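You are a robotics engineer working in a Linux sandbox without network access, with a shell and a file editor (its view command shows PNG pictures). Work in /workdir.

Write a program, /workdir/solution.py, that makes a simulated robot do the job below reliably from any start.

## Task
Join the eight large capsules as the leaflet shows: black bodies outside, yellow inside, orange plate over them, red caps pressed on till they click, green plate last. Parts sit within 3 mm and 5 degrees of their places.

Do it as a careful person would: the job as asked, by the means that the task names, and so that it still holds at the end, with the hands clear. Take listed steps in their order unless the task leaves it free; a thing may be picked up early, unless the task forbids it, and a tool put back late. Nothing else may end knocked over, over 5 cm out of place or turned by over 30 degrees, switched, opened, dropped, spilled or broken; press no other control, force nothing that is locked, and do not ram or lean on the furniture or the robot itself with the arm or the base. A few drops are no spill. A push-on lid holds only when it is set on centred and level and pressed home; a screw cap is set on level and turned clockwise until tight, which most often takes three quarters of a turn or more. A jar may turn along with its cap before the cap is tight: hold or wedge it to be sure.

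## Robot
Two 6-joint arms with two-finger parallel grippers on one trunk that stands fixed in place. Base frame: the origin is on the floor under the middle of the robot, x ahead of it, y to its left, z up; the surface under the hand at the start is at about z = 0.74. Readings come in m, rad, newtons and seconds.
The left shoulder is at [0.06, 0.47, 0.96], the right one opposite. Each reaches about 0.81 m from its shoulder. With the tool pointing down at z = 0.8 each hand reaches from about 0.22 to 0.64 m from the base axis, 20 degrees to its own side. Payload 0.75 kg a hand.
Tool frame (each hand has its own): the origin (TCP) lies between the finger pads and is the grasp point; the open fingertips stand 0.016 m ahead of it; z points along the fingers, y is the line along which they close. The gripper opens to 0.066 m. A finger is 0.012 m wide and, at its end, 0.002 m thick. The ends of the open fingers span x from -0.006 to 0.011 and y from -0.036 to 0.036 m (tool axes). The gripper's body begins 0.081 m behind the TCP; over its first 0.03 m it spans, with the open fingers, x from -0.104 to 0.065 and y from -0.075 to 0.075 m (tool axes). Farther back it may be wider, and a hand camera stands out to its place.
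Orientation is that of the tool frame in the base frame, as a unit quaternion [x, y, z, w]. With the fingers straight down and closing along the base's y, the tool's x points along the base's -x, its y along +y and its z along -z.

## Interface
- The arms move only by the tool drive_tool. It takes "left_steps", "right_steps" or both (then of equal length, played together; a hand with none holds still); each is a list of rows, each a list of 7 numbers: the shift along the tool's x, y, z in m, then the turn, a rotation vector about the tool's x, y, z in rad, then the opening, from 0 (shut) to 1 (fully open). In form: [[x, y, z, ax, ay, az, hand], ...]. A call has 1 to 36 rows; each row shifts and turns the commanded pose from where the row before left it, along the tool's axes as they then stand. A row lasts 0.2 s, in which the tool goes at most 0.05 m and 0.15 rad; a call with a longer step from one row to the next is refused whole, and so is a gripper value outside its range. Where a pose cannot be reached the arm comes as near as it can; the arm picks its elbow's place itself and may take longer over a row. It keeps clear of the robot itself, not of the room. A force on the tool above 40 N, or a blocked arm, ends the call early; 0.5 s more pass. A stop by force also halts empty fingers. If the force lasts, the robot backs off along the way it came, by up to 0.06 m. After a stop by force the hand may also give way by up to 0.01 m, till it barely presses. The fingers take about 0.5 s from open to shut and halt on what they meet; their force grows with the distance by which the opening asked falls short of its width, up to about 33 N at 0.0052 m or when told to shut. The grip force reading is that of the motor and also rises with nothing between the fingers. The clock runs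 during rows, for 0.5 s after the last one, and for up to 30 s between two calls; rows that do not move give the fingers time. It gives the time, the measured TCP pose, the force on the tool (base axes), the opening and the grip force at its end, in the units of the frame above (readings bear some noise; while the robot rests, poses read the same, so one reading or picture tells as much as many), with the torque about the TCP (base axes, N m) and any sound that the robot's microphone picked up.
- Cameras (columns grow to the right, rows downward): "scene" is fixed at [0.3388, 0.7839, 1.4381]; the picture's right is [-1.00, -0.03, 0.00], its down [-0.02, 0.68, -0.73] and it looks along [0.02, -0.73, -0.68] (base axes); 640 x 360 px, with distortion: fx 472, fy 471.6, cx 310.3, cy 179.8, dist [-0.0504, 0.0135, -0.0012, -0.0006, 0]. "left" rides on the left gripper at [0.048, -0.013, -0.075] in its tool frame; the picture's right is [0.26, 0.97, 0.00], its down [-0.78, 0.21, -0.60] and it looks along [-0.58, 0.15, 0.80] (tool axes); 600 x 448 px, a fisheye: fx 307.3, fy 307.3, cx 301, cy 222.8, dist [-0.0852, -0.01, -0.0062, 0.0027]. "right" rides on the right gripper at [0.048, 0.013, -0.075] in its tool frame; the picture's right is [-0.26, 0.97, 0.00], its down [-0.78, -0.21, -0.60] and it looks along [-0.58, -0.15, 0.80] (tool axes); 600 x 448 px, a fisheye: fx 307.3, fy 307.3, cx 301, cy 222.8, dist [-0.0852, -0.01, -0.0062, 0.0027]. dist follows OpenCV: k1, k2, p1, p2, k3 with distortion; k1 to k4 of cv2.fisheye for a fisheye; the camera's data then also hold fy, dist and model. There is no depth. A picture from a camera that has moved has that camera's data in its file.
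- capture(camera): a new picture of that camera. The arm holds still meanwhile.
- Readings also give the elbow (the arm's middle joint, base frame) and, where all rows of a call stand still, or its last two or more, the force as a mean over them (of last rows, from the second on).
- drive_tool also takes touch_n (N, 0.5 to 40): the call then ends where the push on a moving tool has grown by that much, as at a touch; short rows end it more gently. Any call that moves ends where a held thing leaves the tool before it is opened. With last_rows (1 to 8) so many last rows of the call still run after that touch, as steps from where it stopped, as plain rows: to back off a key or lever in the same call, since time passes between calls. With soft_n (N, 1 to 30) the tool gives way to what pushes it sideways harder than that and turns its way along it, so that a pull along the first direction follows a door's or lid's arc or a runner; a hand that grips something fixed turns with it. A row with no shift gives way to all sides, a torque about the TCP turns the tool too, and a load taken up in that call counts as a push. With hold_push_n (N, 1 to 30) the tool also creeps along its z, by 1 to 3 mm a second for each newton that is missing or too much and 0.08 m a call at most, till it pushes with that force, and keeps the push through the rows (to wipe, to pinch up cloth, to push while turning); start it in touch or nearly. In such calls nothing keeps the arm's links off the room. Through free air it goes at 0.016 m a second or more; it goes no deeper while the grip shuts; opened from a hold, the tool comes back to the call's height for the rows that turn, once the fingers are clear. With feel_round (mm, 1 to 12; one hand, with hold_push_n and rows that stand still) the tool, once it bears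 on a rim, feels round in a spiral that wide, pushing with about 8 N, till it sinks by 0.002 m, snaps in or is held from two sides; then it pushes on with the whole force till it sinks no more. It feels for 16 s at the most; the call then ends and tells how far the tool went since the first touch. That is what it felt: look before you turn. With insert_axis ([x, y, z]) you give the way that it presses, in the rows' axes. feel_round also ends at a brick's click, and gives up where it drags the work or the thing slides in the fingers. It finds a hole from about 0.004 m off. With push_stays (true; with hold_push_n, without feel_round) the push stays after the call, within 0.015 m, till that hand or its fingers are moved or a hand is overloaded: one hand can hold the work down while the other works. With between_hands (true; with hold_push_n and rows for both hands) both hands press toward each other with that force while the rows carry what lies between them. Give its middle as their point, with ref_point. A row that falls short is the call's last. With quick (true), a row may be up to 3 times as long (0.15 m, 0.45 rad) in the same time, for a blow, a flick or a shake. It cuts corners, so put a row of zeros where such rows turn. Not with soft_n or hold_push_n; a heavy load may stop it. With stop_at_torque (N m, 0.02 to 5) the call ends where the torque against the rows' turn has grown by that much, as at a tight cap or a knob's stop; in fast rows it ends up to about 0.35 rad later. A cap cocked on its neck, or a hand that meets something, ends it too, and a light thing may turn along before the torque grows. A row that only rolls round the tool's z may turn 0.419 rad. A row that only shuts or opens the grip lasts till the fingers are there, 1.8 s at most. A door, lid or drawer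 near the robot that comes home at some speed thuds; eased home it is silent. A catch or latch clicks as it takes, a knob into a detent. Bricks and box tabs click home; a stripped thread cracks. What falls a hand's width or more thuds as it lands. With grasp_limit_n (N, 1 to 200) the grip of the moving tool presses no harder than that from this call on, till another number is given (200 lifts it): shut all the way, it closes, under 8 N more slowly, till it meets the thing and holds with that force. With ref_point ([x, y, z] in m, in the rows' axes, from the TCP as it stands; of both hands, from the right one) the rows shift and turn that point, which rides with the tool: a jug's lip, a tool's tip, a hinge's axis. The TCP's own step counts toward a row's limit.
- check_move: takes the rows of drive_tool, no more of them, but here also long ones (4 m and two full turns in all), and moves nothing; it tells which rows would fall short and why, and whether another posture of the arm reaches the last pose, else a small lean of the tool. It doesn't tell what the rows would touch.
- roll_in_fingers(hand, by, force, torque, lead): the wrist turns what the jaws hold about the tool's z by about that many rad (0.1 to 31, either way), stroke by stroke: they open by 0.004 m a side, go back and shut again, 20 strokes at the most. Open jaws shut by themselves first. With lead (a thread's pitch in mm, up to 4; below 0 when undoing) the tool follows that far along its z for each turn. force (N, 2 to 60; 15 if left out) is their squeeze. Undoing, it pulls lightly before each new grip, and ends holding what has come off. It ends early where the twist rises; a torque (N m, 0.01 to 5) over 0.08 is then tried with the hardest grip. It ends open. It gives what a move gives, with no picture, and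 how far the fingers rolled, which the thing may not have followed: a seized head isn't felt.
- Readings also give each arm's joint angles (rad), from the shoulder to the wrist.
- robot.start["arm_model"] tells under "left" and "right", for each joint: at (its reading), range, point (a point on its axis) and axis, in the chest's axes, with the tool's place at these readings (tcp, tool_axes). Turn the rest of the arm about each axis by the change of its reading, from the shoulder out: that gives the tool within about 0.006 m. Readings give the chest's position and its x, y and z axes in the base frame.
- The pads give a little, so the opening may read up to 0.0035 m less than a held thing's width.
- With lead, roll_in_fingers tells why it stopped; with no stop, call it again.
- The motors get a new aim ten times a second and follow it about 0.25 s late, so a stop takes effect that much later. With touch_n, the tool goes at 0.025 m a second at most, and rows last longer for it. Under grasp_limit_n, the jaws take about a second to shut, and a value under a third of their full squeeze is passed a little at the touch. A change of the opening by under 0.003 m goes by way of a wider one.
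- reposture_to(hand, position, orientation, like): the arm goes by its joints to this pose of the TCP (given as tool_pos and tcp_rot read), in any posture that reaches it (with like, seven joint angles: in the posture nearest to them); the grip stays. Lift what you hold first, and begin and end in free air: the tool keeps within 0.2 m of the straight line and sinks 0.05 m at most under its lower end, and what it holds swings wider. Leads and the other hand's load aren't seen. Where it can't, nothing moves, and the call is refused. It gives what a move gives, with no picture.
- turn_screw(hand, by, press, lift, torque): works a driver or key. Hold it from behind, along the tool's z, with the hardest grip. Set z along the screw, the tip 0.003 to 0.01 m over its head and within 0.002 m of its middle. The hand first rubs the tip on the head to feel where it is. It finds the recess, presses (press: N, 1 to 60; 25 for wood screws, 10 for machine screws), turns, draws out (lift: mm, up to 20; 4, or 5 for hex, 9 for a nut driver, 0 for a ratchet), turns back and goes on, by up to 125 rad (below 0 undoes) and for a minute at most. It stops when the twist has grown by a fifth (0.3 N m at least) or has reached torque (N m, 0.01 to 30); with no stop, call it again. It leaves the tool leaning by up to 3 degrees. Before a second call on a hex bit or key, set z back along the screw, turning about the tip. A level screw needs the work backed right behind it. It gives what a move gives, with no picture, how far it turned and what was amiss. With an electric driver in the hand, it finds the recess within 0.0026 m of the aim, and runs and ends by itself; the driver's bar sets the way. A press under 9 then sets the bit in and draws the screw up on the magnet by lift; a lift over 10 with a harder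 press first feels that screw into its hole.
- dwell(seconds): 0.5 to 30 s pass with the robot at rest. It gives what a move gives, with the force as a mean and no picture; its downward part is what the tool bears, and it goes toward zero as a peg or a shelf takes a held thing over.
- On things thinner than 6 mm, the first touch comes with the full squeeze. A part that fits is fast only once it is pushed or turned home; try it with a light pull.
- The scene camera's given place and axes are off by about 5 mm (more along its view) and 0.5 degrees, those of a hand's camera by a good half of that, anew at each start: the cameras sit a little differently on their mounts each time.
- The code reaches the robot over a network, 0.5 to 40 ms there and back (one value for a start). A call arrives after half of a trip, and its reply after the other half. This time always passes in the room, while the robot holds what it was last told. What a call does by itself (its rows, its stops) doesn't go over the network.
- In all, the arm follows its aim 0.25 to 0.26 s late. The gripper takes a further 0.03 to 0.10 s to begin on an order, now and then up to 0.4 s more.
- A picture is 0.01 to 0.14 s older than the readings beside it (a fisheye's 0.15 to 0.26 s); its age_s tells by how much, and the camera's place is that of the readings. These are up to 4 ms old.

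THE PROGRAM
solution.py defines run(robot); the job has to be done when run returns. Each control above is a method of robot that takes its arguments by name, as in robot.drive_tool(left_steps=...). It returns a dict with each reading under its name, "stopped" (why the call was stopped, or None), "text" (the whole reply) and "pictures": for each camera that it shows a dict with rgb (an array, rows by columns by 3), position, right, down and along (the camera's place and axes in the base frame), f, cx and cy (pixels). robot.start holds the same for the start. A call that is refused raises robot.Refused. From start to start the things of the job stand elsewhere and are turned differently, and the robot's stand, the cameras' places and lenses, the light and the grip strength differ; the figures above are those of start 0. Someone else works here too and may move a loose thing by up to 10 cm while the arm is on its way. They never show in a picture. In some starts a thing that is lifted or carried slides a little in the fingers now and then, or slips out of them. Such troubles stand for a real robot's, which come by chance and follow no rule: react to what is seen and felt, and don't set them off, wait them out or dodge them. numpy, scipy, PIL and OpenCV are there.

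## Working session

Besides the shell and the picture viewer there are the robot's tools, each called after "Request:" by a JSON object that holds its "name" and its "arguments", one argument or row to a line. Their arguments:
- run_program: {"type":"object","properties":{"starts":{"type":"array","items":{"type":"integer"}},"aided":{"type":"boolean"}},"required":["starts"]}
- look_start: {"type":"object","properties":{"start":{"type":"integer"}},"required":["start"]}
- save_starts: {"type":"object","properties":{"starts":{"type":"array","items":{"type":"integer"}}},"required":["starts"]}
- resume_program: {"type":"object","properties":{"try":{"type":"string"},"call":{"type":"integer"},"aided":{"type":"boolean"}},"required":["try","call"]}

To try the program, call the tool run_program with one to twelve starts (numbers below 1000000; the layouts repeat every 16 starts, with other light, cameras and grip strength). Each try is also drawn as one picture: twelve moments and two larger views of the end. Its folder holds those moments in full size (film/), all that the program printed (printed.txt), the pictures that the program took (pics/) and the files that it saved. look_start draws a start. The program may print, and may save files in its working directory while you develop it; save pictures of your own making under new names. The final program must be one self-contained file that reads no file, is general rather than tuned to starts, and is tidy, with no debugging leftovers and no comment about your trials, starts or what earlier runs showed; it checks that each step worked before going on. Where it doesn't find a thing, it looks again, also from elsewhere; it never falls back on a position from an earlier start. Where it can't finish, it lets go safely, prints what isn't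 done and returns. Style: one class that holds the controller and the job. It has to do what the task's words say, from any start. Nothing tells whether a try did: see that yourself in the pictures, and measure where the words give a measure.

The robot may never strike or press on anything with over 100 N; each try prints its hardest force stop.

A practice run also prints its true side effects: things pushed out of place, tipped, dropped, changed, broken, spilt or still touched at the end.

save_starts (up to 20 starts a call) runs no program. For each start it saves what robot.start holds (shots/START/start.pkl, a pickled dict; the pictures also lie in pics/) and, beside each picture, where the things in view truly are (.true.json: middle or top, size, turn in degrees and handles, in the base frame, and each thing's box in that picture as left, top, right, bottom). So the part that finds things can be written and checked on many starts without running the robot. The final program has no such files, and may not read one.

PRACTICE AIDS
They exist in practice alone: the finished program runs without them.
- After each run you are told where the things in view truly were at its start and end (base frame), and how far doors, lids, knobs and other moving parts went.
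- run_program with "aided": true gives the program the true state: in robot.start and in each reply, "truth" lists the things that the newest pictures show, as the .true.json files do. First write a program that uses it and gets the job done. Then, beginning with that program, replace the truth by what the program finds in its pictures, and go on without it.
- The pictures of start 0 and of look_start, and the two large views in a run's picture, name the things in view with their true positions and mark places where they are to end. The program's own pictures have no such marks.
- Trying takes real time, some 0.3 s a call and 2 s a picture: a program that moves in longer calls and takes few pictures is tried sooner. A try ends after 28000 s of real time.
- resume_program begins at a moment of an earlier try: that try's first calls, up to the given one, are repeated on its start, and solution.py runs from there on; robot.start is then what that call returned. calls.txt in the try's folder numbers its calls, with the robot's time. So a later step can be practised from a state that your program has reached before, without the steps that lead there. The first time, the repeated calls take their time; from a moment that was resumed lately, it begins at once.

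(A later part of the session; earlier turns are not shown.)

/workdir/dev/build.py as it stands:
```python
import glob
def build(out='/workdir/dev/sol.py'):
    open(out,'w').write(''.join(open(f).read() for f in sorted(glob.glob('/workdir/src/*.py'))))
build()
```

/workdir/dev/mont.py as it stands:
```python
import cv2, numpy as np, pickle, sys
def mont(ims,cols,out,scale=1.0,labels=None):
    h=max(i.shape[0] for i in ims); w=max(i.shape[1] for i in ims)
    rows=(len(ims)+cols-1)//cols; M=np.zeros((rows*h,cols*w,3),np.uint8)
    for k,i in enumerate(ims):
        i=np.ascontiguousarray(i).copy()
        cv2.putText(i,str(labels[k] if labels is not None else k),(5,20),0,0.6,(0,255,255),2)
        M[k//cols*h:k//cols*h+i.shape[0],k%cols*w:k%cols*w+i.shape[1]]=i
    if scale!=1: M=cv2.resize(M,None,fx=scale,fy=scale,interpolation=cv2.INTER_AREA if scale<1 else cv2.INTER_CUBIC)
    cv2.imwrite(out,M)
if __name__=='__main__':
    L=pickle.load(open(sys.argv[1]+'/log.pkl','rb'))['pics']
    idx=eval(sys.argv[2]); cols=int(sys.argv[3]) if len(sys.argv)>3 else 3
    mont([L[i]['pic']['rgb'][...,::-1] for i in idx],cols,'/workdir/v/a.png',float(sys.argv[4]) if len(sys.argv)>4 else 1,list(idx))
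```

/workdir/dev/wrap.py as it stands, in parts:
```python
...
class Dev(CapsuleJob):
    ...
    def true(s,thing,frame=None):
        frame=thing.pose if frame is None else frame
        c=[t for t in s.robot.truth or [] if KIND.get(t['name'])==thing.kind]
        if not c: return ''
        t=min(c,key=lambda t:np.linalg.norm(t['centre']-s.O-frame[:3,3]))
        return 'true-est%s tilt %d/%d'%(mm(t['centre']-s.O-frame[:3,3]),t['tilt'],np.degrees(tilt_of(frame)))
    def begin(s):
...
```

```bash
cd /workdir; for d in runs/035_*; do echo "== $d"; awk '/STEP 17/{f=1} f' $d/dev.log | grep "DROP\|SETBACK\|PRESS\|seated(\|  seated" | cut -c1-110 | sed 's/true-est//; s/\[0\.7.*//' | awk '{$1="";$2=""; printf "%s;",$0} END{print ""}'; done
```

```text
== runs/035_start65
  PRESS (0.6,-0.3,801.2) tilt 5.3;  seated (0.0,1.0,-0.5) tilt 0/0;  DROP 0.023 False (0.0,0.0,-0.5) tilt 0/0;  DROP 0.018 True (0.0,0.0,-0.5) tilt 0/0;  DROP 0.026 False (0.0,0.0,11.5) tilt 6/0;  DROP 0.023 True (0.0,0.0,-0.5) tilt 0/0;  DROP 0.018 True (0.0,0.0,-0.5) tilt 0/0;  DROP 0.026 True (0.0,0.0,-0.5) tilt 0/0;
== runs/035_start66
  PRESS (0.4,0.5,803.5) tilt 3.5;  PRESS (-0.3,-0.5,802.4) tilt 6.6;  seated (0.0,-1.0,-0.5) tilt 0/0;  DROP 0.023 True (0.0,0.0,-0.5) tilt 0/0;  DROP 0.018 True (0.0,-1.0,-0.5) tilt 0/0;  DROP 0.026 True (0.0,0.0,-0.5) tilt 0/0;  DROP 0.023 True (0.0,0.0,-0.5) tilt 0/0;  DROP 0.018 False (0.0,0.0,8.5) tilt 6/0;  DROP 0.026 True (0.0,0.0,-0.5) tilt 0/0;
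== runs/035_start67
  seated (0.0,1.0,-0.5) tilt 0/0;  DROP 0.023 True (0.0,0.0,-0.5) tilt 0/0;  DROP 0.018 True (0.0,0.0,-0.5) tilt 0/0;  DROP 0.026 True (0.0,1.0,-0.5) tilt 0/0;  DROP 0.023 True (0.0,0.0,-0.5) tilt 0/0;  DROP 0.018 True (0.0,-1.0,-0.5) tilt 0/0;  DROP 0.026 False (0.0,0.0,12.5) tilt 7/0;
== runs/035_start68
  seated (0.0,0.0,-0.5) tilt 0/0;  DROP 0.023 False (0.0,0.0,13.5) tilt 1/0;  DROP 0.018 True (0.0,0.0,-0.5) tilt 0/0;  DROP 0.026 True (0.0,0.0,-0.5) tilt 0/0;  SETBACK trial the right arm was stopped: stopped in row 7 (right hand): the held thing left the too;  SETBACK check_grip the green part is not in the right hand;  DROP 0.018 True (0.0,0.0,-0.5) tilt 0/0;  DROP 0.026 False (0.0,-1.0,12.5) tilt 5/0;
== runs/035_start69
  seated (-1.0,0.0,-0.5) tilt 0/0;  DROP 0.023 False (0.0,0.0,8.5) tilt 5/0;  DROP 0.018 True (0.0,1.0,-0.5) tilt 0/0;  DROP 0.026 False (0.0,0.0,12.5) tilt 6/0;  DROP 0.023 False (0.0,0.0,11.5) tilt 5/0;  DROP 0.018 True (0.0,0.0,-0.5) tilt 0/0;  DROP 0.026 True (0.0,0.0,-0.5) tilt 0/0;
== runs/035_start71
  PRESS (1.3,0.1,802.1) tilt 3.6;  PRESS (0.4,-0.6,801.5) tilt 6.2;  PRESS (0.7,-0.5,801.1) tilt 7.0;  SETBACK do_step the green part is not in its seat;  PRESS (0.1,-0.5,803.7) tilt 5.2;  SETBACK do_step the green part is not in its seat;  SETBACK do_step the green part has moved;  SETBACK do_step SVD did not converge;
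== runs/035_start72
  seated (0.0,1.0,-0.5) tilt 0/0;  DROP 0.023 False (0.0,0.0,9.5) tilt 6/0;  DROP 0.018 False (0.0,0.0,10.5) tilt 7/0;  DROP 0.026 True (0.0,-1.0,-0.5) tilt 0/0;  DROP 0.023 True (0.0,0.0,-0.5) tilt 0/0;  DROP 0.018 True (0.0,1.0,-0.5) tilt 0/0;  DROP 0.026 True (0.0,0.0,-0.5) tilt 0/0;
== runs/035_start74
  seated (0.0,0.0,-0.5) tilt 0/0;  DROP 0.023 True (0.0,0.0,-0.5) tilt 0/0;  DROP 0.018 True (0.0,0.0,-0.5) tilt 0/0;  DROP 0.026 False (0.0,0.0,9.5) tilt 5/0;  DROP 0.023 False (0.0,0.0,8.5) tilt 4/0;  SETBACK trial the left arm was stopped: stopped in row 7 (left hand): the held thing left the tool;;  SETBACK check_grip the green part is not in the left hand;  DROP 0.026 False (0.0,0.0,8.5) tilt 5/0;
== runs/035_start75
  PRESS (0.4,0.6,801.5) tilt 6.0;  PRESS (0.4,0.4,804.1) tilt 0.1;  seated (-1.0,-1.0,-0.5) tilt 0/0;  DROP 0.023 True (0.0,0.0,-0.5) tilt 0/0;  DROP 0.018 False (0.0,0.0,11.5) tilt 7/0;  DROP 0.026 True (0.0,0.0,-0.5) tilt 0/0;  DROP 0.023 True (0.0,0.0,-0.5) tilt 0/0;  DROP 0.018 True (0.0,0.0,-0.5) tilt 0/0;  DROP 0.026 True (0.0,0.0,-0.5) tilt 0/0;
== runs/035_start76
  PRESS (-0.0,0.2,797.3) tilt 5.1;  PRESS (-0.1,-0.3,799.6) tilt 4.9;  PRESS (0.1,-1.0,800.8) tilt 4.6;  SETBACK do_step the green part is not in its seat;  seated (0.0,-1.0,-0.5) tilt 0/0;  DROP 0.023 False (0.0,0.0,11.5) tilt 5/0;  DROP 0.018 False (0.0,0.0,8.5) tilt 6/0;  DROP 0.026 True (0.0,0.0,-0.5) tilt 0/0;  DROP 0.023 True (0.0,0.0,-0.5) tilt 0/0;  DROP 0.018 True (0.0,1.0,-0.5) tilt 0/0;  DROP 0.026 True (0.0,1.0,-0.5) tilt 0/0;
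== runs/035_start77
  PRESS (0.9,0.2,800.0) tilt 5.0;  seated (0.0,-1.0,-0.5) tilt 0/0;  DROP 0.023 False (0.0,0.0,13.5) tilt 7/0;  DROP 0.018 True (0.0,0.0,-0.5) tilt 0/0;  DROP 0.026 True (0.0,0.0,-0.5) tilt 0/0;  DROP 0.023 True (0.0,0.0,-0.5) tilt 0/0;  DROP 0.018 False (0.0,0.0,12.5) tilt 7/0;  DROP 0.026 False (0.0,0.0,8.5) tilt 6/0;
== runs/035_start78
```

```bash
cd /workdir; awk '/STEP 17/{f=1} f' runs/035_start71/dev.log | cut -c1-330 | head -60; echo; awk '/STEP 17/{f=1} f' runs/035_start74/dev.log | cut -c1-250 | grep -B8 -A12 "SETBACK trial"
```

```text
 714  1155 STEP 17 green
 716  1158   is_seated False sc 0.08 true-est(0.0,0.0,0.5) tilt 0/0
 720  1167   inspect (77.3,-376.1,744.4) lead 0.00 true-est(0.7,0.1,1.6) tilt 0/0
 720  1167   route right cost 7.8 via (-125.0,0.0,770.5) pitch -24
 722  1175   confirm sc 75 sh 0.53 moved (0.4,1.4,-0.5) true-est(0.3,-1.3,2.1) tilt 0/0
 725  1180   settle n 2 (-0.0,-0.5,1.0)
 727  1181   confirm sc 42 sh 0.42 moved (0.4,0.7,0.3) true-est(-0.2,-2.0,1.9) tilt 0/0
 728  1183   settle n 1 (-1.0,0.1,-0.2)
 733  1190   hold gap 34.0 sc 37 sh 0.38 chg (-0.4,1.3,-0.2) [-0.   0.  -0.2] true-est(0.1,-0.9,2.1) tilt 0/0
 735  1194   hold gap 34.0 sc 39 sh 0.40 chg (-0.1,0.1,0.2) [0.1 0.  0.1] true-est(-0.3,0.1,-0.7) tilt 2/1
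 737  1196   hold gap 34.0 sc 43 sh 0.44 chg (0.1,0.1,-0.3) [-0.  0. -0.] true-est(-0.0,0.0,-0.6) tilt 2/1
 739  1199   settle n 2 (1.3,-0.7,-0.3)
 740  1200   lower left 1.4  (3.4,0.9,5.1)-1 (-0.2,-1.2,1.4)1
 745  1207   inspect (-124.3,-1.9,771.5) lead 0.00 true-est(0.3,0.9,-1.5) tilt 0/0
 745  1207   route right cost 0.1 final pitch -24
 747  1211   confirm sc 58 sh 0.39 moved (-0.5,0.6,0.9) true-est(0.8,0.3,-2.3) tilt 0/0
 751  1216   settle n 3 (0.8,0.7,-0.4)
 753  1218    look sc 4 sh 0.17 step (-0.2,0.0,0.1)
 753  1218   confirm sc 48 sh 0.37 moved (0.5,-0.1,-0.1) true-est(0.3,0.5,-2.3) tilt 0/0
 754  1220   settle n 1 (0.5,1.0,0.9)
 759  1226   hold gap 57.0 sc 40 sh 0.31 chg (0.1,-0.0,-0.1) [-0.2 -0.   0.1] true-est(-0.2,0.8,-2.0) tilt 0/0
 762  1236   hold gap 57.0 sc 39 sh 0.30 chg (0.1,0.1,-0.1) [-0. -0. -0.] true-est(-1.2,0.2,-0.0) tilt 1/0
 764  1238   hold gap 57.0 sc 39 sh 0.30 chg (-0.0,-0.0,-0.1) [-0.2  0.2  0. ] true-est(-1.8,0.1,0.2) tilt 2/0
 767  1242   settle n 3 (-0.3,0.2,-0.1)
 771  1246   lower left 19.7  (0.9,1.0,34.9)-0 (0.5,0.3,32.0)1 (0.1,-0.2,28.4)2 (0.4,-0.5,25.7)3 (0.8,-0.1,19.7)2
 775  1250   is_seated False sc 51 sh 0.37 true-est(0.0,1.0,11.5) tilt 6/0
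 777  1252   is_seated False sc 42 sh 0.33 true-est(0.0,1.0,11.5) tilt 6/0
 779  1255   is_seated False sc 43 sh 0.32 true-est(0.0,1.0,11.5) tilt 6/0
 781  1259   is_seated False sc 42 sh 0.35 true-est(0.0,1.0,11.5) tilt 6/0
 783  1261   is_seated False sc 38 sh 0.31 true-est(0.0,1.0,11.5) tilt 6/0
 783  1261   PRESS (1.3,0.1,802.1) tilt 3.6
 789  1274   settle n 1 (0.3,0.4,-0.2)
 799  1286    pressed False P2[8, 7, 2] P4[4, 3, 7] P7[3, 3, 8] P10[4, 2, 9] P13[2, 1, 13]
 801  1289   is_seated False sc 36 sh 0.27 true-est(0.0,0.0,10.5) tilt 6/0
 803  1291   is_seated False sc 40 sh 0.30 true-est(0.0,0.0,10.5) tilt 6/0
 806  1301   is_seated False sc 40 sh 0.28 true-est(0.0,0.0,10.5) tilt 6/0
 808  1307   is_seated False sc 38 sh 0.27 true-est(0.0,0.0,10.5) tilt 6/0
 808  1307   PRESS (0.4,-0.6,801.5) tilt 6.2
 812  1313   settle n 0 (0.4,-0.1,-0.1)
 822  1325    pressed False P2[8, 6, 0] P4[7, 7, 6] P7[4, 3, 8] P10[4, 4, 10] P13[5, 4, 14]
 824  1327   is_seated False sc 33 sh 0.25 true-est(0.0,0.0,10.5) tilt 6/0
 826  1334   is_seated False sc 30 sh 0.21 true-est(0.0,0.0,10.5) tilt 6/0
 828  1340   is_seated False sc 40 sh 0.29 true-est(0.0,0.0,10.5) tilt 6/0
 830  1344   is_seated False sc 43 sh 0.34 true-est(0.0,0.0,10.5) tilt 6/0
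 830  1344   PRESS (0.7,-0.5,801.1) tilt 7.0
 836  1354   settle n 2 (-0.3,1.0,-0.6)
 846  1367    pressed False P2[6, 8, -2] P4[4, 4, 5] P7[3, 4, 9] P10[1, 2, 11] P13[2, 0, 13]
 848  1369   is_seated False sc 30 sh 0.22 true-est(0.0,0.0,10.5) tilt 7/0
 850  1372   is_seated False sc 34 sh 0.27 true-est(0.0,0.0,10.5) tilt 7/0
 852  1375   is_seated False sc 28 sh 0.20 true-est(0.0,0.0,10.5) tilt 7/0
 854  1378   is_seated False sc 26 sh 0.21 true-est(0.0,0.0,10.5) tilt 7/0
 854  1378 SETBACK do_step the green part is not in its seat
 855  1380 STEP 17 green
 855  1380   route right cost 0.2 final pitch -29
 859  1398   confirm sc 63 sh 0.41 moved (0.1,0.6,-0.7) true-est(-0.7,0.3,0.8) tilt 7/7
 860  1399   settle n 0 (-0.7,0.2,-0.9)
 862  1401   confirm sc 51 sh 0.39 moved (0.1,0.6,-0.0) true-est(-0.9,-0.3,0.8) tilt 7/7
 863  1402   settle n 1 (0.7,-0.5,-1.9)
 868  1409   hold gap 56.9 sc 42 sh 0.33 chg (-0.1,-0.0,0.5) [-0.1 -0.   0. ] true-est(-0.4,-0.3,0.9) tilt 7/7
 870  1411   hold gap 56.9 sc 42 sh 0.33 chg (0.0,-0.0,-0.1) [-0.2  0.1 -0.1] true-est(-0.6,0.2,0.7) tilt 1/0

 822  1302   route left cost 0.1 final pitch -25
 824  1305   confirm sc 60 sh 0.40 moved (0.2,0.0,0.3) true-est(-0.5,0.7,-0.3) tilt 4/4
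 826  1308   settle n 1 (-0.3,0.4,-1.0)
 828  1309   confirm sc 44 sh 0.34 moved (0.1,0.3,0.0) true-est(-0.6,0.4,-0.3) tilt 4/4
 830  1312   settle n 2 (0.2,0.2,0.2)
 835  1318    look sc 5 sh 0.10 step (-0.1,0.0,0.0)
 835  1318   hold gap 57.3 sc 48 sh 0.39 chg (-0.1,-0.0,0.5) [ 0.1  0.2 -0.2] true-est(-1.3,0.3,-1.1) tilt 5/4
   #836 ['stopped in row 7 (left hand): the held thing left the tool; the commanded pose is now the measured one']
 836  1321 SETBACK trial the left arm was stopped: stopped in row 7 (left hand): the held thing left the tool; the commanded pose is now the measured one
 836  1321 SETBACK check_grip the green part is not in the left hand
 840  1326   inspect (0.1,-0.5,799.5) lead 0.00 true-est(-0.1,0.5,0.5) tilt 5/4
 840  1326   route left cost 2.0 final pitch -25
 842  1329   confirm sc 28 sh 0.61 moved (0.1,0.1,0.6) true-est(-0.2,0.3,-0.2) tilt 5/4
 846  1335   settle n 3 (0.0,1.0,-0.3)
 848  1336   confirm sc 28 sh 0.68 moved (-0.1,0.0,0.3) true-est(-0.0,0.3,-0.5) tilt 5/4
 848  1336   settle n 0 (0.5,-0.3,-1.0)
 853  1342    look sc 12 sh 0.23 step (0.1,-0.1,-0.1)
 853  1342   hold gap 56.9 sc 33 sh 0.56 chg (-0.2,0.1,-0.2) [-0.1 -0.   0.1] true-est(0.5,-0.3,-0.7) tilt 5/5
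 855  1345   hold gap 56.9 sc 35 sh 0.63 chg (-0.0,0.0,0.0) [-0.  0. -0.] true-est(0.4,0.1,-0.2) tilt 1/0
 857  1346    look sc 7 sh 0.14 step (0.0,-0.0,-0.0)
 857  1346   hold gap 56.9 sc 32 sh 0.69 chg (0.3,-0.1,0.0) [-0.  0. -0.] true-est(0.4,-0.1,-0.5) tilt 1/0
```

```bash
cd /workdir; awk '/STEP 17/{f=1} f' runs/035_start71/dev.log | cut -c1-300 | sed -n '61,130p' | grep -v "is_seated\|settle" | head -50; echo; awk '/STEP 17/{f=1} f' runs/035_start68/dev.log | cut -c1-250 | grep -B6 -A4 "SETBACK trial"
```

```text
 872  1412   hold gap 56.9 sc 42 sh 0.33 chg (-0.0,0.0,-0.1) [-0.1  0.  -0. ] true-est(-0.6,-0.3,0.4) tilt 1/0
 877  1419   lower left 19.6  (1.6,0.9,34.9)-2 (1.0,0.1,32.0)2 (0.5,-0.6,28.3)2 (0.1,-0.4,25.5)2 (0.3,0.1,19.6)3
 890  1447   PRESS (0.1,-0.5,803.7) tilt 5.2
 906  1466    pressed False P2[4, 4, 5] P4[2, 2, 6] P7[2, 1, 9] P10[2, 1, 10] P13[2, 0, 13]
 914  1487 SETBACK do_step the green part is not in its seat
 915  1488 STEP 17 green
 917  1491   inspect (-20.0,20.0,791.0) lead 0.00 true-est(19.0,-20.0,14.0) tilt 7/0
 917  1491   route right cost 7.7 via (-125.0,0.0,770.5) pitch -24
 919  1494   confirm sc 2 sh 0.02 moved (20.0,-36.0,0.0) true-est(-0.0,16.0,14.0) tilt 7/0
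 919  1494 SETBACK do_step the green part has moved
 920  1496 STEP 17 green
 920  1496 SEARCH green
 953  1583   found ['(-4.0,-12.0,791.0)']
 957  1602   inspect (0.8,-0.8,804.2) lead 0.00 true-est(-0.8,0.8,0.8) tilt 6/6
 957  1602   route right cost 0.2 final pitch -26
 959  1605   confirm sc 63 sh 0.43 moved (-0.1,0.2,0.5) true-est(-0.7,0.6,0.3) tilt 6/6
 964  1611   confirm sc 50 sh 0.37 moved (0.1,0.1,0.1) true-est(-0.8,0.5,0.2) tilt 6/6
 970  1619   hold gap 57.1 sc 41 sh 0.32 chg (0.3,-0.0,0.7) [ 0.1  6.  -0.3] true-est(-1.3,0.0,-0.1) tilt 10/10
 972  1621   hold gap 57.2 sc 28 sh 0.22 chg (0.0,-0.3,2.3) [ 0.2 11.3 -0.3] true-est(-0.9,-0.1,0.8) tilt 11/9
 974  1623   hold gap 57.2 sc 29 sh 0.22 chg (0.2,-0.0,1.2) [ 0.3 10.3  0.2] true-est(-0.9,0.1,0.7) tilt 11/9
 985  1638   lower left 41.9  (4.1,-2.1,41.9)-6 (4.4,-2.0,42.0)-2 (4.4,-1.9,41.9)-2
 987  1639   hold gap 57.0 sc 31 sh 0.22 chg (1.9,0.3,0.9) [ 0.2 13.8  0.6] true-est(-1.7,1.0,-1.7) tilt 18/17
 987  1639 SETBACK do_step SVD did not converge
Traceback (most recent call last):
  File "/workdir/dev/wrap.py", line 139, in run
    try: job.run(); extra and extra(job)
         ~~~~~~~^^
  File "/workdir/dev/sol.py", line 1720, in run
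    if self.steps_left() and not self.attempt(self.do_step, self.steps_left()[0]):
                                 ~~~~~~~~~~~~^^^^^^^^^^^^^^^^^^^^^^^^^^^^^^^^^^^^
  File "/workdir/dev/wrap.py", line 103, in attempt
    return super().attempt(act,*a)
           ~~~~~~~~~~~~~~~^^^^^^^^
  File "/workdir/dev/sol.py", line 1711, in attempt
    action(*arguments)
    ~~~~~~^^^^^^^^^^^^
  File "/workdir/dev/wrap.py", line 101, in act
    try: action(*a)
         ~~~~~~^^^^
  File "/workdir/dev/wrap.py", line 65, in do_step
    s.say('STEP',i,STEPS[i][0]); super().do_step(i)
                                 ~~~~~~~~~~~~~~~^^^
  File "/workdir/dev/sol.py", line 1676, in do_step
    self.put(move.arm, move)
    ~~~~~~~~^^^^^^^^^^^^^^^^
  File "/workdir/dev/sol.py", line 1517, in put
    if not any(self.insert(arm, shifted(place, np.r_[nudge, 0]), move.depth) for nudge in NUDGES):
           ~~~^^^^^^^^^^^^^^^^^^^^^^^^^^^^^^^^^^^^^^^^^^^^^^^^^^^^^^^^^^^^^^^^^^^^^^^^^^^^^^^^^^^
  File "/workdir/dev/sol.py", line 1517, in <genexpr>
    if not any(self.insert(arm, shifted(place, np.r_[nudge, 0]), move.depth) for nudge in NUDGES):

 793  1241   route right cost 0.2 final pitch -30
 795  1244   confirm sc 54 sh 0.37 moved (0.1,-0.1,0.5) true-est(-0.5,0.7,-1.0) tilt 0/0
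 798  1248   settle n 2 (-0.4,0.3,0.2)
 800  1250   confirm sc 41 sh 0.34 moved (-0.0,0.3,-0.1) true-est(-0.5,0.4,-0.9) tilt 0/0
 800  1250   settle n 0 (-0.5,-0.4,-0.9)
   #804 ['stopped in row 7 (right hand): the held thing left the tool; the commanded pose is now the measured one']
 804  1256 SETBACK trial the right arm was stopped: stopped in row 7 (right hand): the held thing left the tool; the commanded pose is now the measured one
 804  1256 SETBACK check_grip the green part is not in the right hand
 808  1261   inspect (-0.1,-0.7,790.9) lead 0.00 true-est(-0.9,0.7,-0.9) tilt 0/0
 808  1261   route right cost 0.2 final pitch -30
 810  1264   confirm sc 54 sh 0.36 moved (-0.1,0.9,-0.1) true-est(-0.8,-0.1,-0.8) tilt 0/0
```

```bash
cd /workdir; awk '$1>=877 && $1<=960' runs/035_start71/dev.log | cut -c1-200; cat src/b_vision.py | sed -n 1,210p
```

```text
 877  1419   lower left 19.6  (1.6,0.9,34.9)-2 (1.0,0.1,32.0)2 (0.5,-0.6,28.3)2 (0.1,-0.4,25.5)2 (0.3,0.1,19.6)3
 881  1422   is_seated False sc 46 sh 0.32 true-est(-1.0,0.0,13.5) tilt 5/0
 883  1424   is_seated False sc 57 sh 0.43 true-est(-1.0,0.0,13.5) tilt 5/0
 886  1439   is_seated False sc 49 sh 0.34 true-est(-1.0,0.0,13.5) tilt 5/0
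 888  1443   is_seated False sc 42 sh 0.29 true-est(-1.0,0.0,13.5) tilt 5/0
 890  1447   is_seated False sc 30 sh 0.25 true-est(-1.0,0.0,13.5) tilt 5/0
 890  1447   PRESS (0.1,-0.5,803.7) tilt 5.2
 896  1454   settle n 2 (0.2,0.9,1.9)
 906  1466    pressed False P2[4, 4, 5] P4[2, 2, 6] P7[2, 1, 9] P10[2, 1, 10] P13[2, 0, 13]
 908  1468   is_seated False sc 16 sh 0.13 true-est(-1.0,0.0,14.5) tilt 7/0
 910  1472   is_seated False sc 23 sh 0.17 true-est(-1.0,0.0,14.5) tilt 7/0
 912  1479   is_seated False sc 23 sh 0.16 true-est(-1.0,0.0,14.5) tilt 7/0
 914  1487   is_seated False sc 17 sh 0.13 true-est(-1.0,0.0,14.5) tilt 7/0
 914  1487 SETBACK do_step the green part is not in its seat
 915  1488 STEP 17 green
 917  1491   inspect (-20.0,20.0,791.0) lead 0.00 true-est(19.0,-20.0,14.0) tilt 7/0
 917  1491   route right cost 7.7 via (-125.0,0.0,770.5) pitch -24
 919  1494   confirm sc 2 sh 0.02 moved (20.0,-36.0,0.0) true-est(-0.0,16.0,14.0) tilt 7/0
 919  1494 SETBACK do_step the green part has moved
 920  1496 STEP 17 green
 920  1496 SEARCH green
 953  1583   found ['(-4.0,-12.0,791.0)']
 957  1602   inspect (0.8,-0.8,804.2) lead 0.00 true-est(-0.8,0.8,0.8) tilt 6/6
 957  1602   route right cost 0.2 final pitch -26
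 959  1605   confirm sc 63 sh 0.43 moved (-0.1,0.2,0.5) true-est(-0.7,0.6,0.3) tilt 6/6
# ---------------------------------------------------------------------------------------------- pictures

# An edge's kind says how (light, warmth, greenness) change from its outside to its inside, scaled to about 1.
WOOD, WALL, GREEN, TINT, SHADE, ORANGE = range(6)
SIGNATURES = np.array([[0, 2, 0], [1.7, 0, 0], [0, 0, 2.5], [0, 2.9, 0], [3.3, 0, 0], [0, 1, 0]], np.float32)
EITHER_WAY = np.array([False, False, False, True, True, False])


def prepare(raw):
    """A picture with its lens, its colour features and the mask of the pixels that can show the table."""
    turn = Rotation.from_matrix(np.array([raw["right"], raw["down"], raw["along"]]).T).as_matrix()
    colour = cv2.GaussianBlur(raw["rgb"].astype(np.float32), (0, 0), 0.8)
    red, green, blue = np.moveaxis(np.log(colour + 15), -1, 0)
    features = np.dstack([np.log(colour.mean(2) + 15), red - blue, green - (red + blue) / 2])
    free, fisheye = np.zeros(colour.shape[:2], bool), raw.get("model") == "fisheye"
    free[3:-3, 3:-3] = True
    if fisheye:
        down, right = (np.indices(free.shape) - [[[raw["cy"]]], [[raw["cx"]]]]) / raw["f"]
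        free &= (np.hypot(right, down) < 0.94) & (down < 0.6)
    return SimpleNamespace(colour=colour, features=features, free=free, fisheye=fisheye,
                           focal=np.array([raw["f"], raw.get("fy", raw["f"])]),
                           centre=np.array([raw["cx"], raw["cy"]]), lens=np.array(raw["dist"]),
                           camera=pose(raw["position"], turn))


def project(picture, points):
    """Pixels of points given in the camera's frame."""
    k, side = picture.lens, points[..., :2]
    if picture.fisheye:
        radius = np.linalg.norm(side, axis=-1) + 1e-12
        angle = np.minimum(np.arctan2(radius, points[..., 2]), 1.45)
        flat = side * (angle * np.polyval(np.r_[k[::-1], 1], angle ** 2) / radius)[..., None]
    else:
        flat = side / np.maximum(points[..., 2:], 1e-3)
        square = (flat ** 2).sum(-1, keepdims=True)
        skew = k[[3, 2]]
        flat = flat * (np.polyval([k[4], k[1], k[0], 1], square) + 2 * (flat @ skew)[..., None]) + skew * square
    return picture.centre + picture.focal * flat


def pixels_of(picture, points):
    return project(picture, apply(inverse(picture.camera), points))


def on_level(picture, pixels, height):
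    """Where the pixels' rays meet a level plane."""
    flat = ((np.reshape(pixels, (-1, 1, 2)) - picture.centre) / picture.focal).astype(float)
    undo = cv2.fisheye.undistortPoints if picture.fisheye else cv2.undistortPoints
    flat = undo(flat, np.eye(3), picture.lens)[:, 0]
    rays = np.c_[flat, np.ones(len(flat))] @ picture.camera[:3, :3].T
    return picture.camera[:3, 3] + rays * (height - picture.camera[2, 3]) / np.minimum(rays[:, 2:], -1e-3)


def sample(image, pixels):
    pixels = np.atleast_3d(pixels[None] if pixels.ndim == 2 else pixels).astype(np.float32)
    return cv2.remap(image, pixels[..., 0], pixels[..., 1], cv2.INTER_LINEAR, borderMode=cv2.BORDER_REPLICATE)


def lookup(image, pixels):
    rows, columns = image.shape[:2]
    return image[np.clip(np.rint(pixels[..., 1]), 0, rows - 1).astype(int),
                 np.clip(np.rint(pixels[..., 0]), 0, columns - 1).astype(int)]


def pixel_slopes(picture, view, points, pivot):
    """How the points' pixels move with a twist of their object about the pivot."""
    seen = apply(view, points)
    by_shift = np.stack([project(picture, seen + 1e-5 * axis) for axis in view[:3, :3].T], -1)
    by_shift = (by_shift - project(picture, seen)[..., None]) / 1e-5
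    return np.concatenate([by_shift, np.cross((points - pivot)[:, None], by_shift)], -1)


def edge_normals(picture, view, points, along, outward):
    """Pixels of edge points and the edges' outward normals in the picture."""
    pixels = project(picture, apply(view, points))
    run = project(picture, apply(view, points + 1e-4 * along)) - pixels
    out = project(picture, apply(view, points + 1e-4 * outward)) - pixels
    normals = unit(run[:, ::-1] * [1, -1])
    return pixels, normals * np.sign((normals * out).sum(1))[:, None]


def rim_outline(edges):
    """The outline of level rims; rows of edges are point, outward direction and kind."""
    def outline(picture, view):
        points, outward = edges[:, :3], edges[:, 3:6]
        pixels, normals = edge_normals(picture, view, points, np.cross(UP, outward), outward)
        facing = (unit(inverse(view)[:3, 3] - points) * outward).sum(1)
        keep = (unit(apply(view, points))[:, 2] > 0.45) & (np.abs(facing - 0.14) > 0.06) & lookup(picture.free, pixels)
        kinds = np.where(facing > 0.14, WALL, edges[:, 6]).astype(int)[keep]

        def contrast(lines):
            values = (sample(picture.features, lines) * SIGNATURES[kinds][:, None]).sum(2)
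            drop = values[:, :-4] - values[:, 4:]
            return np.where(EITHER_WAY[kinds][:, None], np.abs(drop), drop) * lookup(picture.free, lines[:, 2:-2])
        return SimpleNamespace(points=points[keep], pixels=pixels[keep], normals=normals[keep], kinds=kinds,
                               contrast=contrast)
    return outline


def trace(picture, edges, reach):
    """Offsets and strengths of the fitting edges along each normal."""
    steps = np.arange(-reach - 2, reach + 3)
    lines = edges.pixels[:, None] + steps[:, None] * edges.normals[:, None]
    contrast, colour = edges.contrast(lines), sample(picture.colour, lines)
    slope = np.linalg.norm(colour[:, 2:] - colour[:, :-2], axis=2)
    before, here, after = slope[:, :-2], slope[:, 1:-1], slope[:, 2:]
    offsets = steps[2:-2] + 0.5 * (before - after) / np.minimum(before - 2 * here + after, -1e-6)
    peaks = (here >= before) & (here > after) & (contrast > 0.25)
    return np.where(peaks, offsets, 0), np.where(peaks, np.minimum(contrast, 1), 0)


def fit(picture, view, outline, spread, pivot=np.zeros(3), guess=None, blurs=(3, 2, 1.2, 0.8, 0.6, 0.6), noise=2.0):
    """Moves an object by twist(spread @ z) till its outline lies on the picture's edges; z is a unit normal a priori.

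    view is the object's pose in the camera's frame. Gives the step, z, its information and how much was matched.
    """
    z = np.zeros(spread.shape[1]) if guess is None else guess.copy()
    prior = np.eye(len(z))
    information, weights = prior, np.zeros(1)
    for blur in blurs:
        motion = twist(spread @ z, pivot)
        edges = outline(picture, view @ motion)
        if len(edges.points) < 6:
            weights = np.zeros(1)
            break
        slopes = pixel_slopes(picture, view, apply(motion, edges.points), apply(motion, pivot))
        slopes = np.einsum("ni,nik->nk", edges.normals, slopes) @ spread
        offsets, strengths = trace(picture, edges, int(2.5 * blur + 2))
        change, rows = np.zeros(len(z)), np.arange(len(offsets))
        for _ in range(3):
            support = strengths / (1 + ((offsets - (slopes @ change)[:, None]) / blur) ** 2) ** 2
            best = support.argmax(1)
            weights = support[rows, best]
            weighted = slopes.T * weights / noise ** 2
            information = weighted @ slopes + prior
            change = np.linalg.solve(information, weighted @ offsets[rows, best] - z)
        z += change
    return SimpleNamespace(step=spread @ z, z=z, information=information, score=weights.sum(), share=weights.mean())


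def best_fit(picture, view, outline, spread, pivot, guesses, **options):
    """The best of the fits that begin at these guesses."""
    return max((fit(picture, view, outline, spread, pivot, guess, **options) for guess in guesses),
               key=lambda found: found.score - 0.3 * found.z @ found.z)


def lattice(*axes):
    return np.stack(np.meshgrid(*axes), -1).reshape(-1, len(axes)).astype(float)


def search(picture, view, outline, spread, pivot=np.zeros(3), tries=4000):
    """Like fit, for level rims that may lie far from where they are expected."""
    edges, random = outline(picture, view), np.random.default_rng(0)
    chosen = random.permutation(len(edges.points))[:400]
    slopes = (pixel_slopes(picture, view, edges.points[chosen], pivot) @ spread).astype(np.float32)
    if len(chosen) < 12 or np.linalg.norm(slopes, axis=(1, 2)).mean() < 3:
        return fit(picture, view, outline, spread, pivot)
    small = cv2.resize(picture.features, None, fx=0.5, fy=0.5, interpolation=cv2.INTER_AREA)
    across, down = cv2.Sobel(small, -1, 1, 0) / 4, cv2.Sobel(small, -1, 0, 1) / 4
    bins = np.rint(np.arctan2(*edges.normals[chosen].T[::-1]) * 6 / np.pi).astype(int) % 12
    keys, which = np.unique(edges.kinds[chosen] * 12 + bins, return_inverse=True)
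    maps = []
    for kind, angle in zip(keys // 12, keys % 12 * np.pi / 6):
        x, y = across @ SIGNATURES[kind], down @ SIGNATURES[kind]
        drop, skew = -x * np.cos(angle) - y * np.sin(angle), np.abs(y * np.cos(angle) - x * np.sin(angle))
        drop = np.clip((np.abs(drop) if EITHER_WAY[kind] else drop) - skew, 0, 0.7) * picture.free[::2, ::2]
        maps.append(cv2.GaussianBlur(cv2.dilate(drop.astype(np.float32), np.ones((2, 2))), (0, 0), 1))
    maps, pixels = np.array(maps), edges.pixels[chosen, :, None].astype(np.float32)

    def ranked(guesses):
        at = ((pixels + slopes @ guesses.T.astype(np.float32)) / 2 + 0.5).astype(int)
        hits = maps[which[:, None], at[:, 1].clip(0, maps.shape[1] - 1), at[:, 0].clip(0, maps.shape[2] - 1)]
        return guesses[np.argsort(0.3 * (guesses ** 2).sum(1) - hits.sum(0))]

    guesses = ranked(random.normal(size=(tries, spread.shape[1])))
    for scatter in (0.3, 0.15, 0.08):
        near = np.repeat(guesses[:30], 40, 0)
        guesses = ranked(np.vstack([guesses[:30], near + scatter * random.normal(size=near.shape)]))
    distinct = [np.zeros(spread.shape[1])]
    for guess in guesses[:200]:
        if len(distinct) < 5 and all(np.abs(slopes @ (guess - other)).mean() > 3 for other in distinct):
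            distinct.append(guess)
    return best_fit(picture, view, outline, spread, pivot, distinct)


def finger_outline(gap):
    """The straight edges of both fingertips that a hand camera sees against the table."""
    corners = np.array([[8.48, 0, 15.12], [8.48, 2.36, 15.12], [-1.21, 0, 15.14], [14.64, 15.09, -15], [-21.1, 5.49, -40]])
    corners = corners / 1e3 + [0, gap / 2, 0]
    rows = [np.r_[start + (end - start) * t, end - start, start + (end - start) * t - finger.mean(0)]
            for finger in (corners, corners * [1, -1, 1])
            for (start, end), count in ((finger[[1, 3]], 14), (finger[[0, 2]], 7), (finger[[2, 4]], 16))
            for t in np.linspace(0.12, 0.88, count)]
    points, along, outward = np.hsplit(np.array(rows), 3)

    def outline(picture, view):
        def contrast(lines):
            light = sample(picture.features, lines)[..., 0]
            return (light[:, 4:] - light[:, :-4]) * 2 * (light[:, :-4] < 4.85)
        pixels, normals = edge_normals(picture, view, points, unit(along), unit(outward))
        return SimpleNamespace(points=points, pixels=pixels, normals=normals, contrast=contrast)
    return outline


def patches(mask, least):
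    """The pixels of each connected patch of a mask."""
    count, labels, stats, _ = cv2.connectedComponentsWithStats(mask.astype(np.uint8))
    return [np.argwhere(labels == k)[:, ::-1] for k in range(1, count) if stats[k, cv2.CC_STAT_AREA] >= least]
```

```bash
cd /workdir/dev; ls ../runs/035_start71/looks | sort -n | awk -F. '$1>=879 && $1<=919' | tr '\n' ' '; python lk.py 035_start71 890,908,912,917 2 1
```

```text
881.pkl 883.pkl 886.pkl 888.pkl 890.pkl 892.pkl 894.pkl 908.pkl 910.pkl 912.pkl 914.pkl 917.pkl 919.pkl 
```

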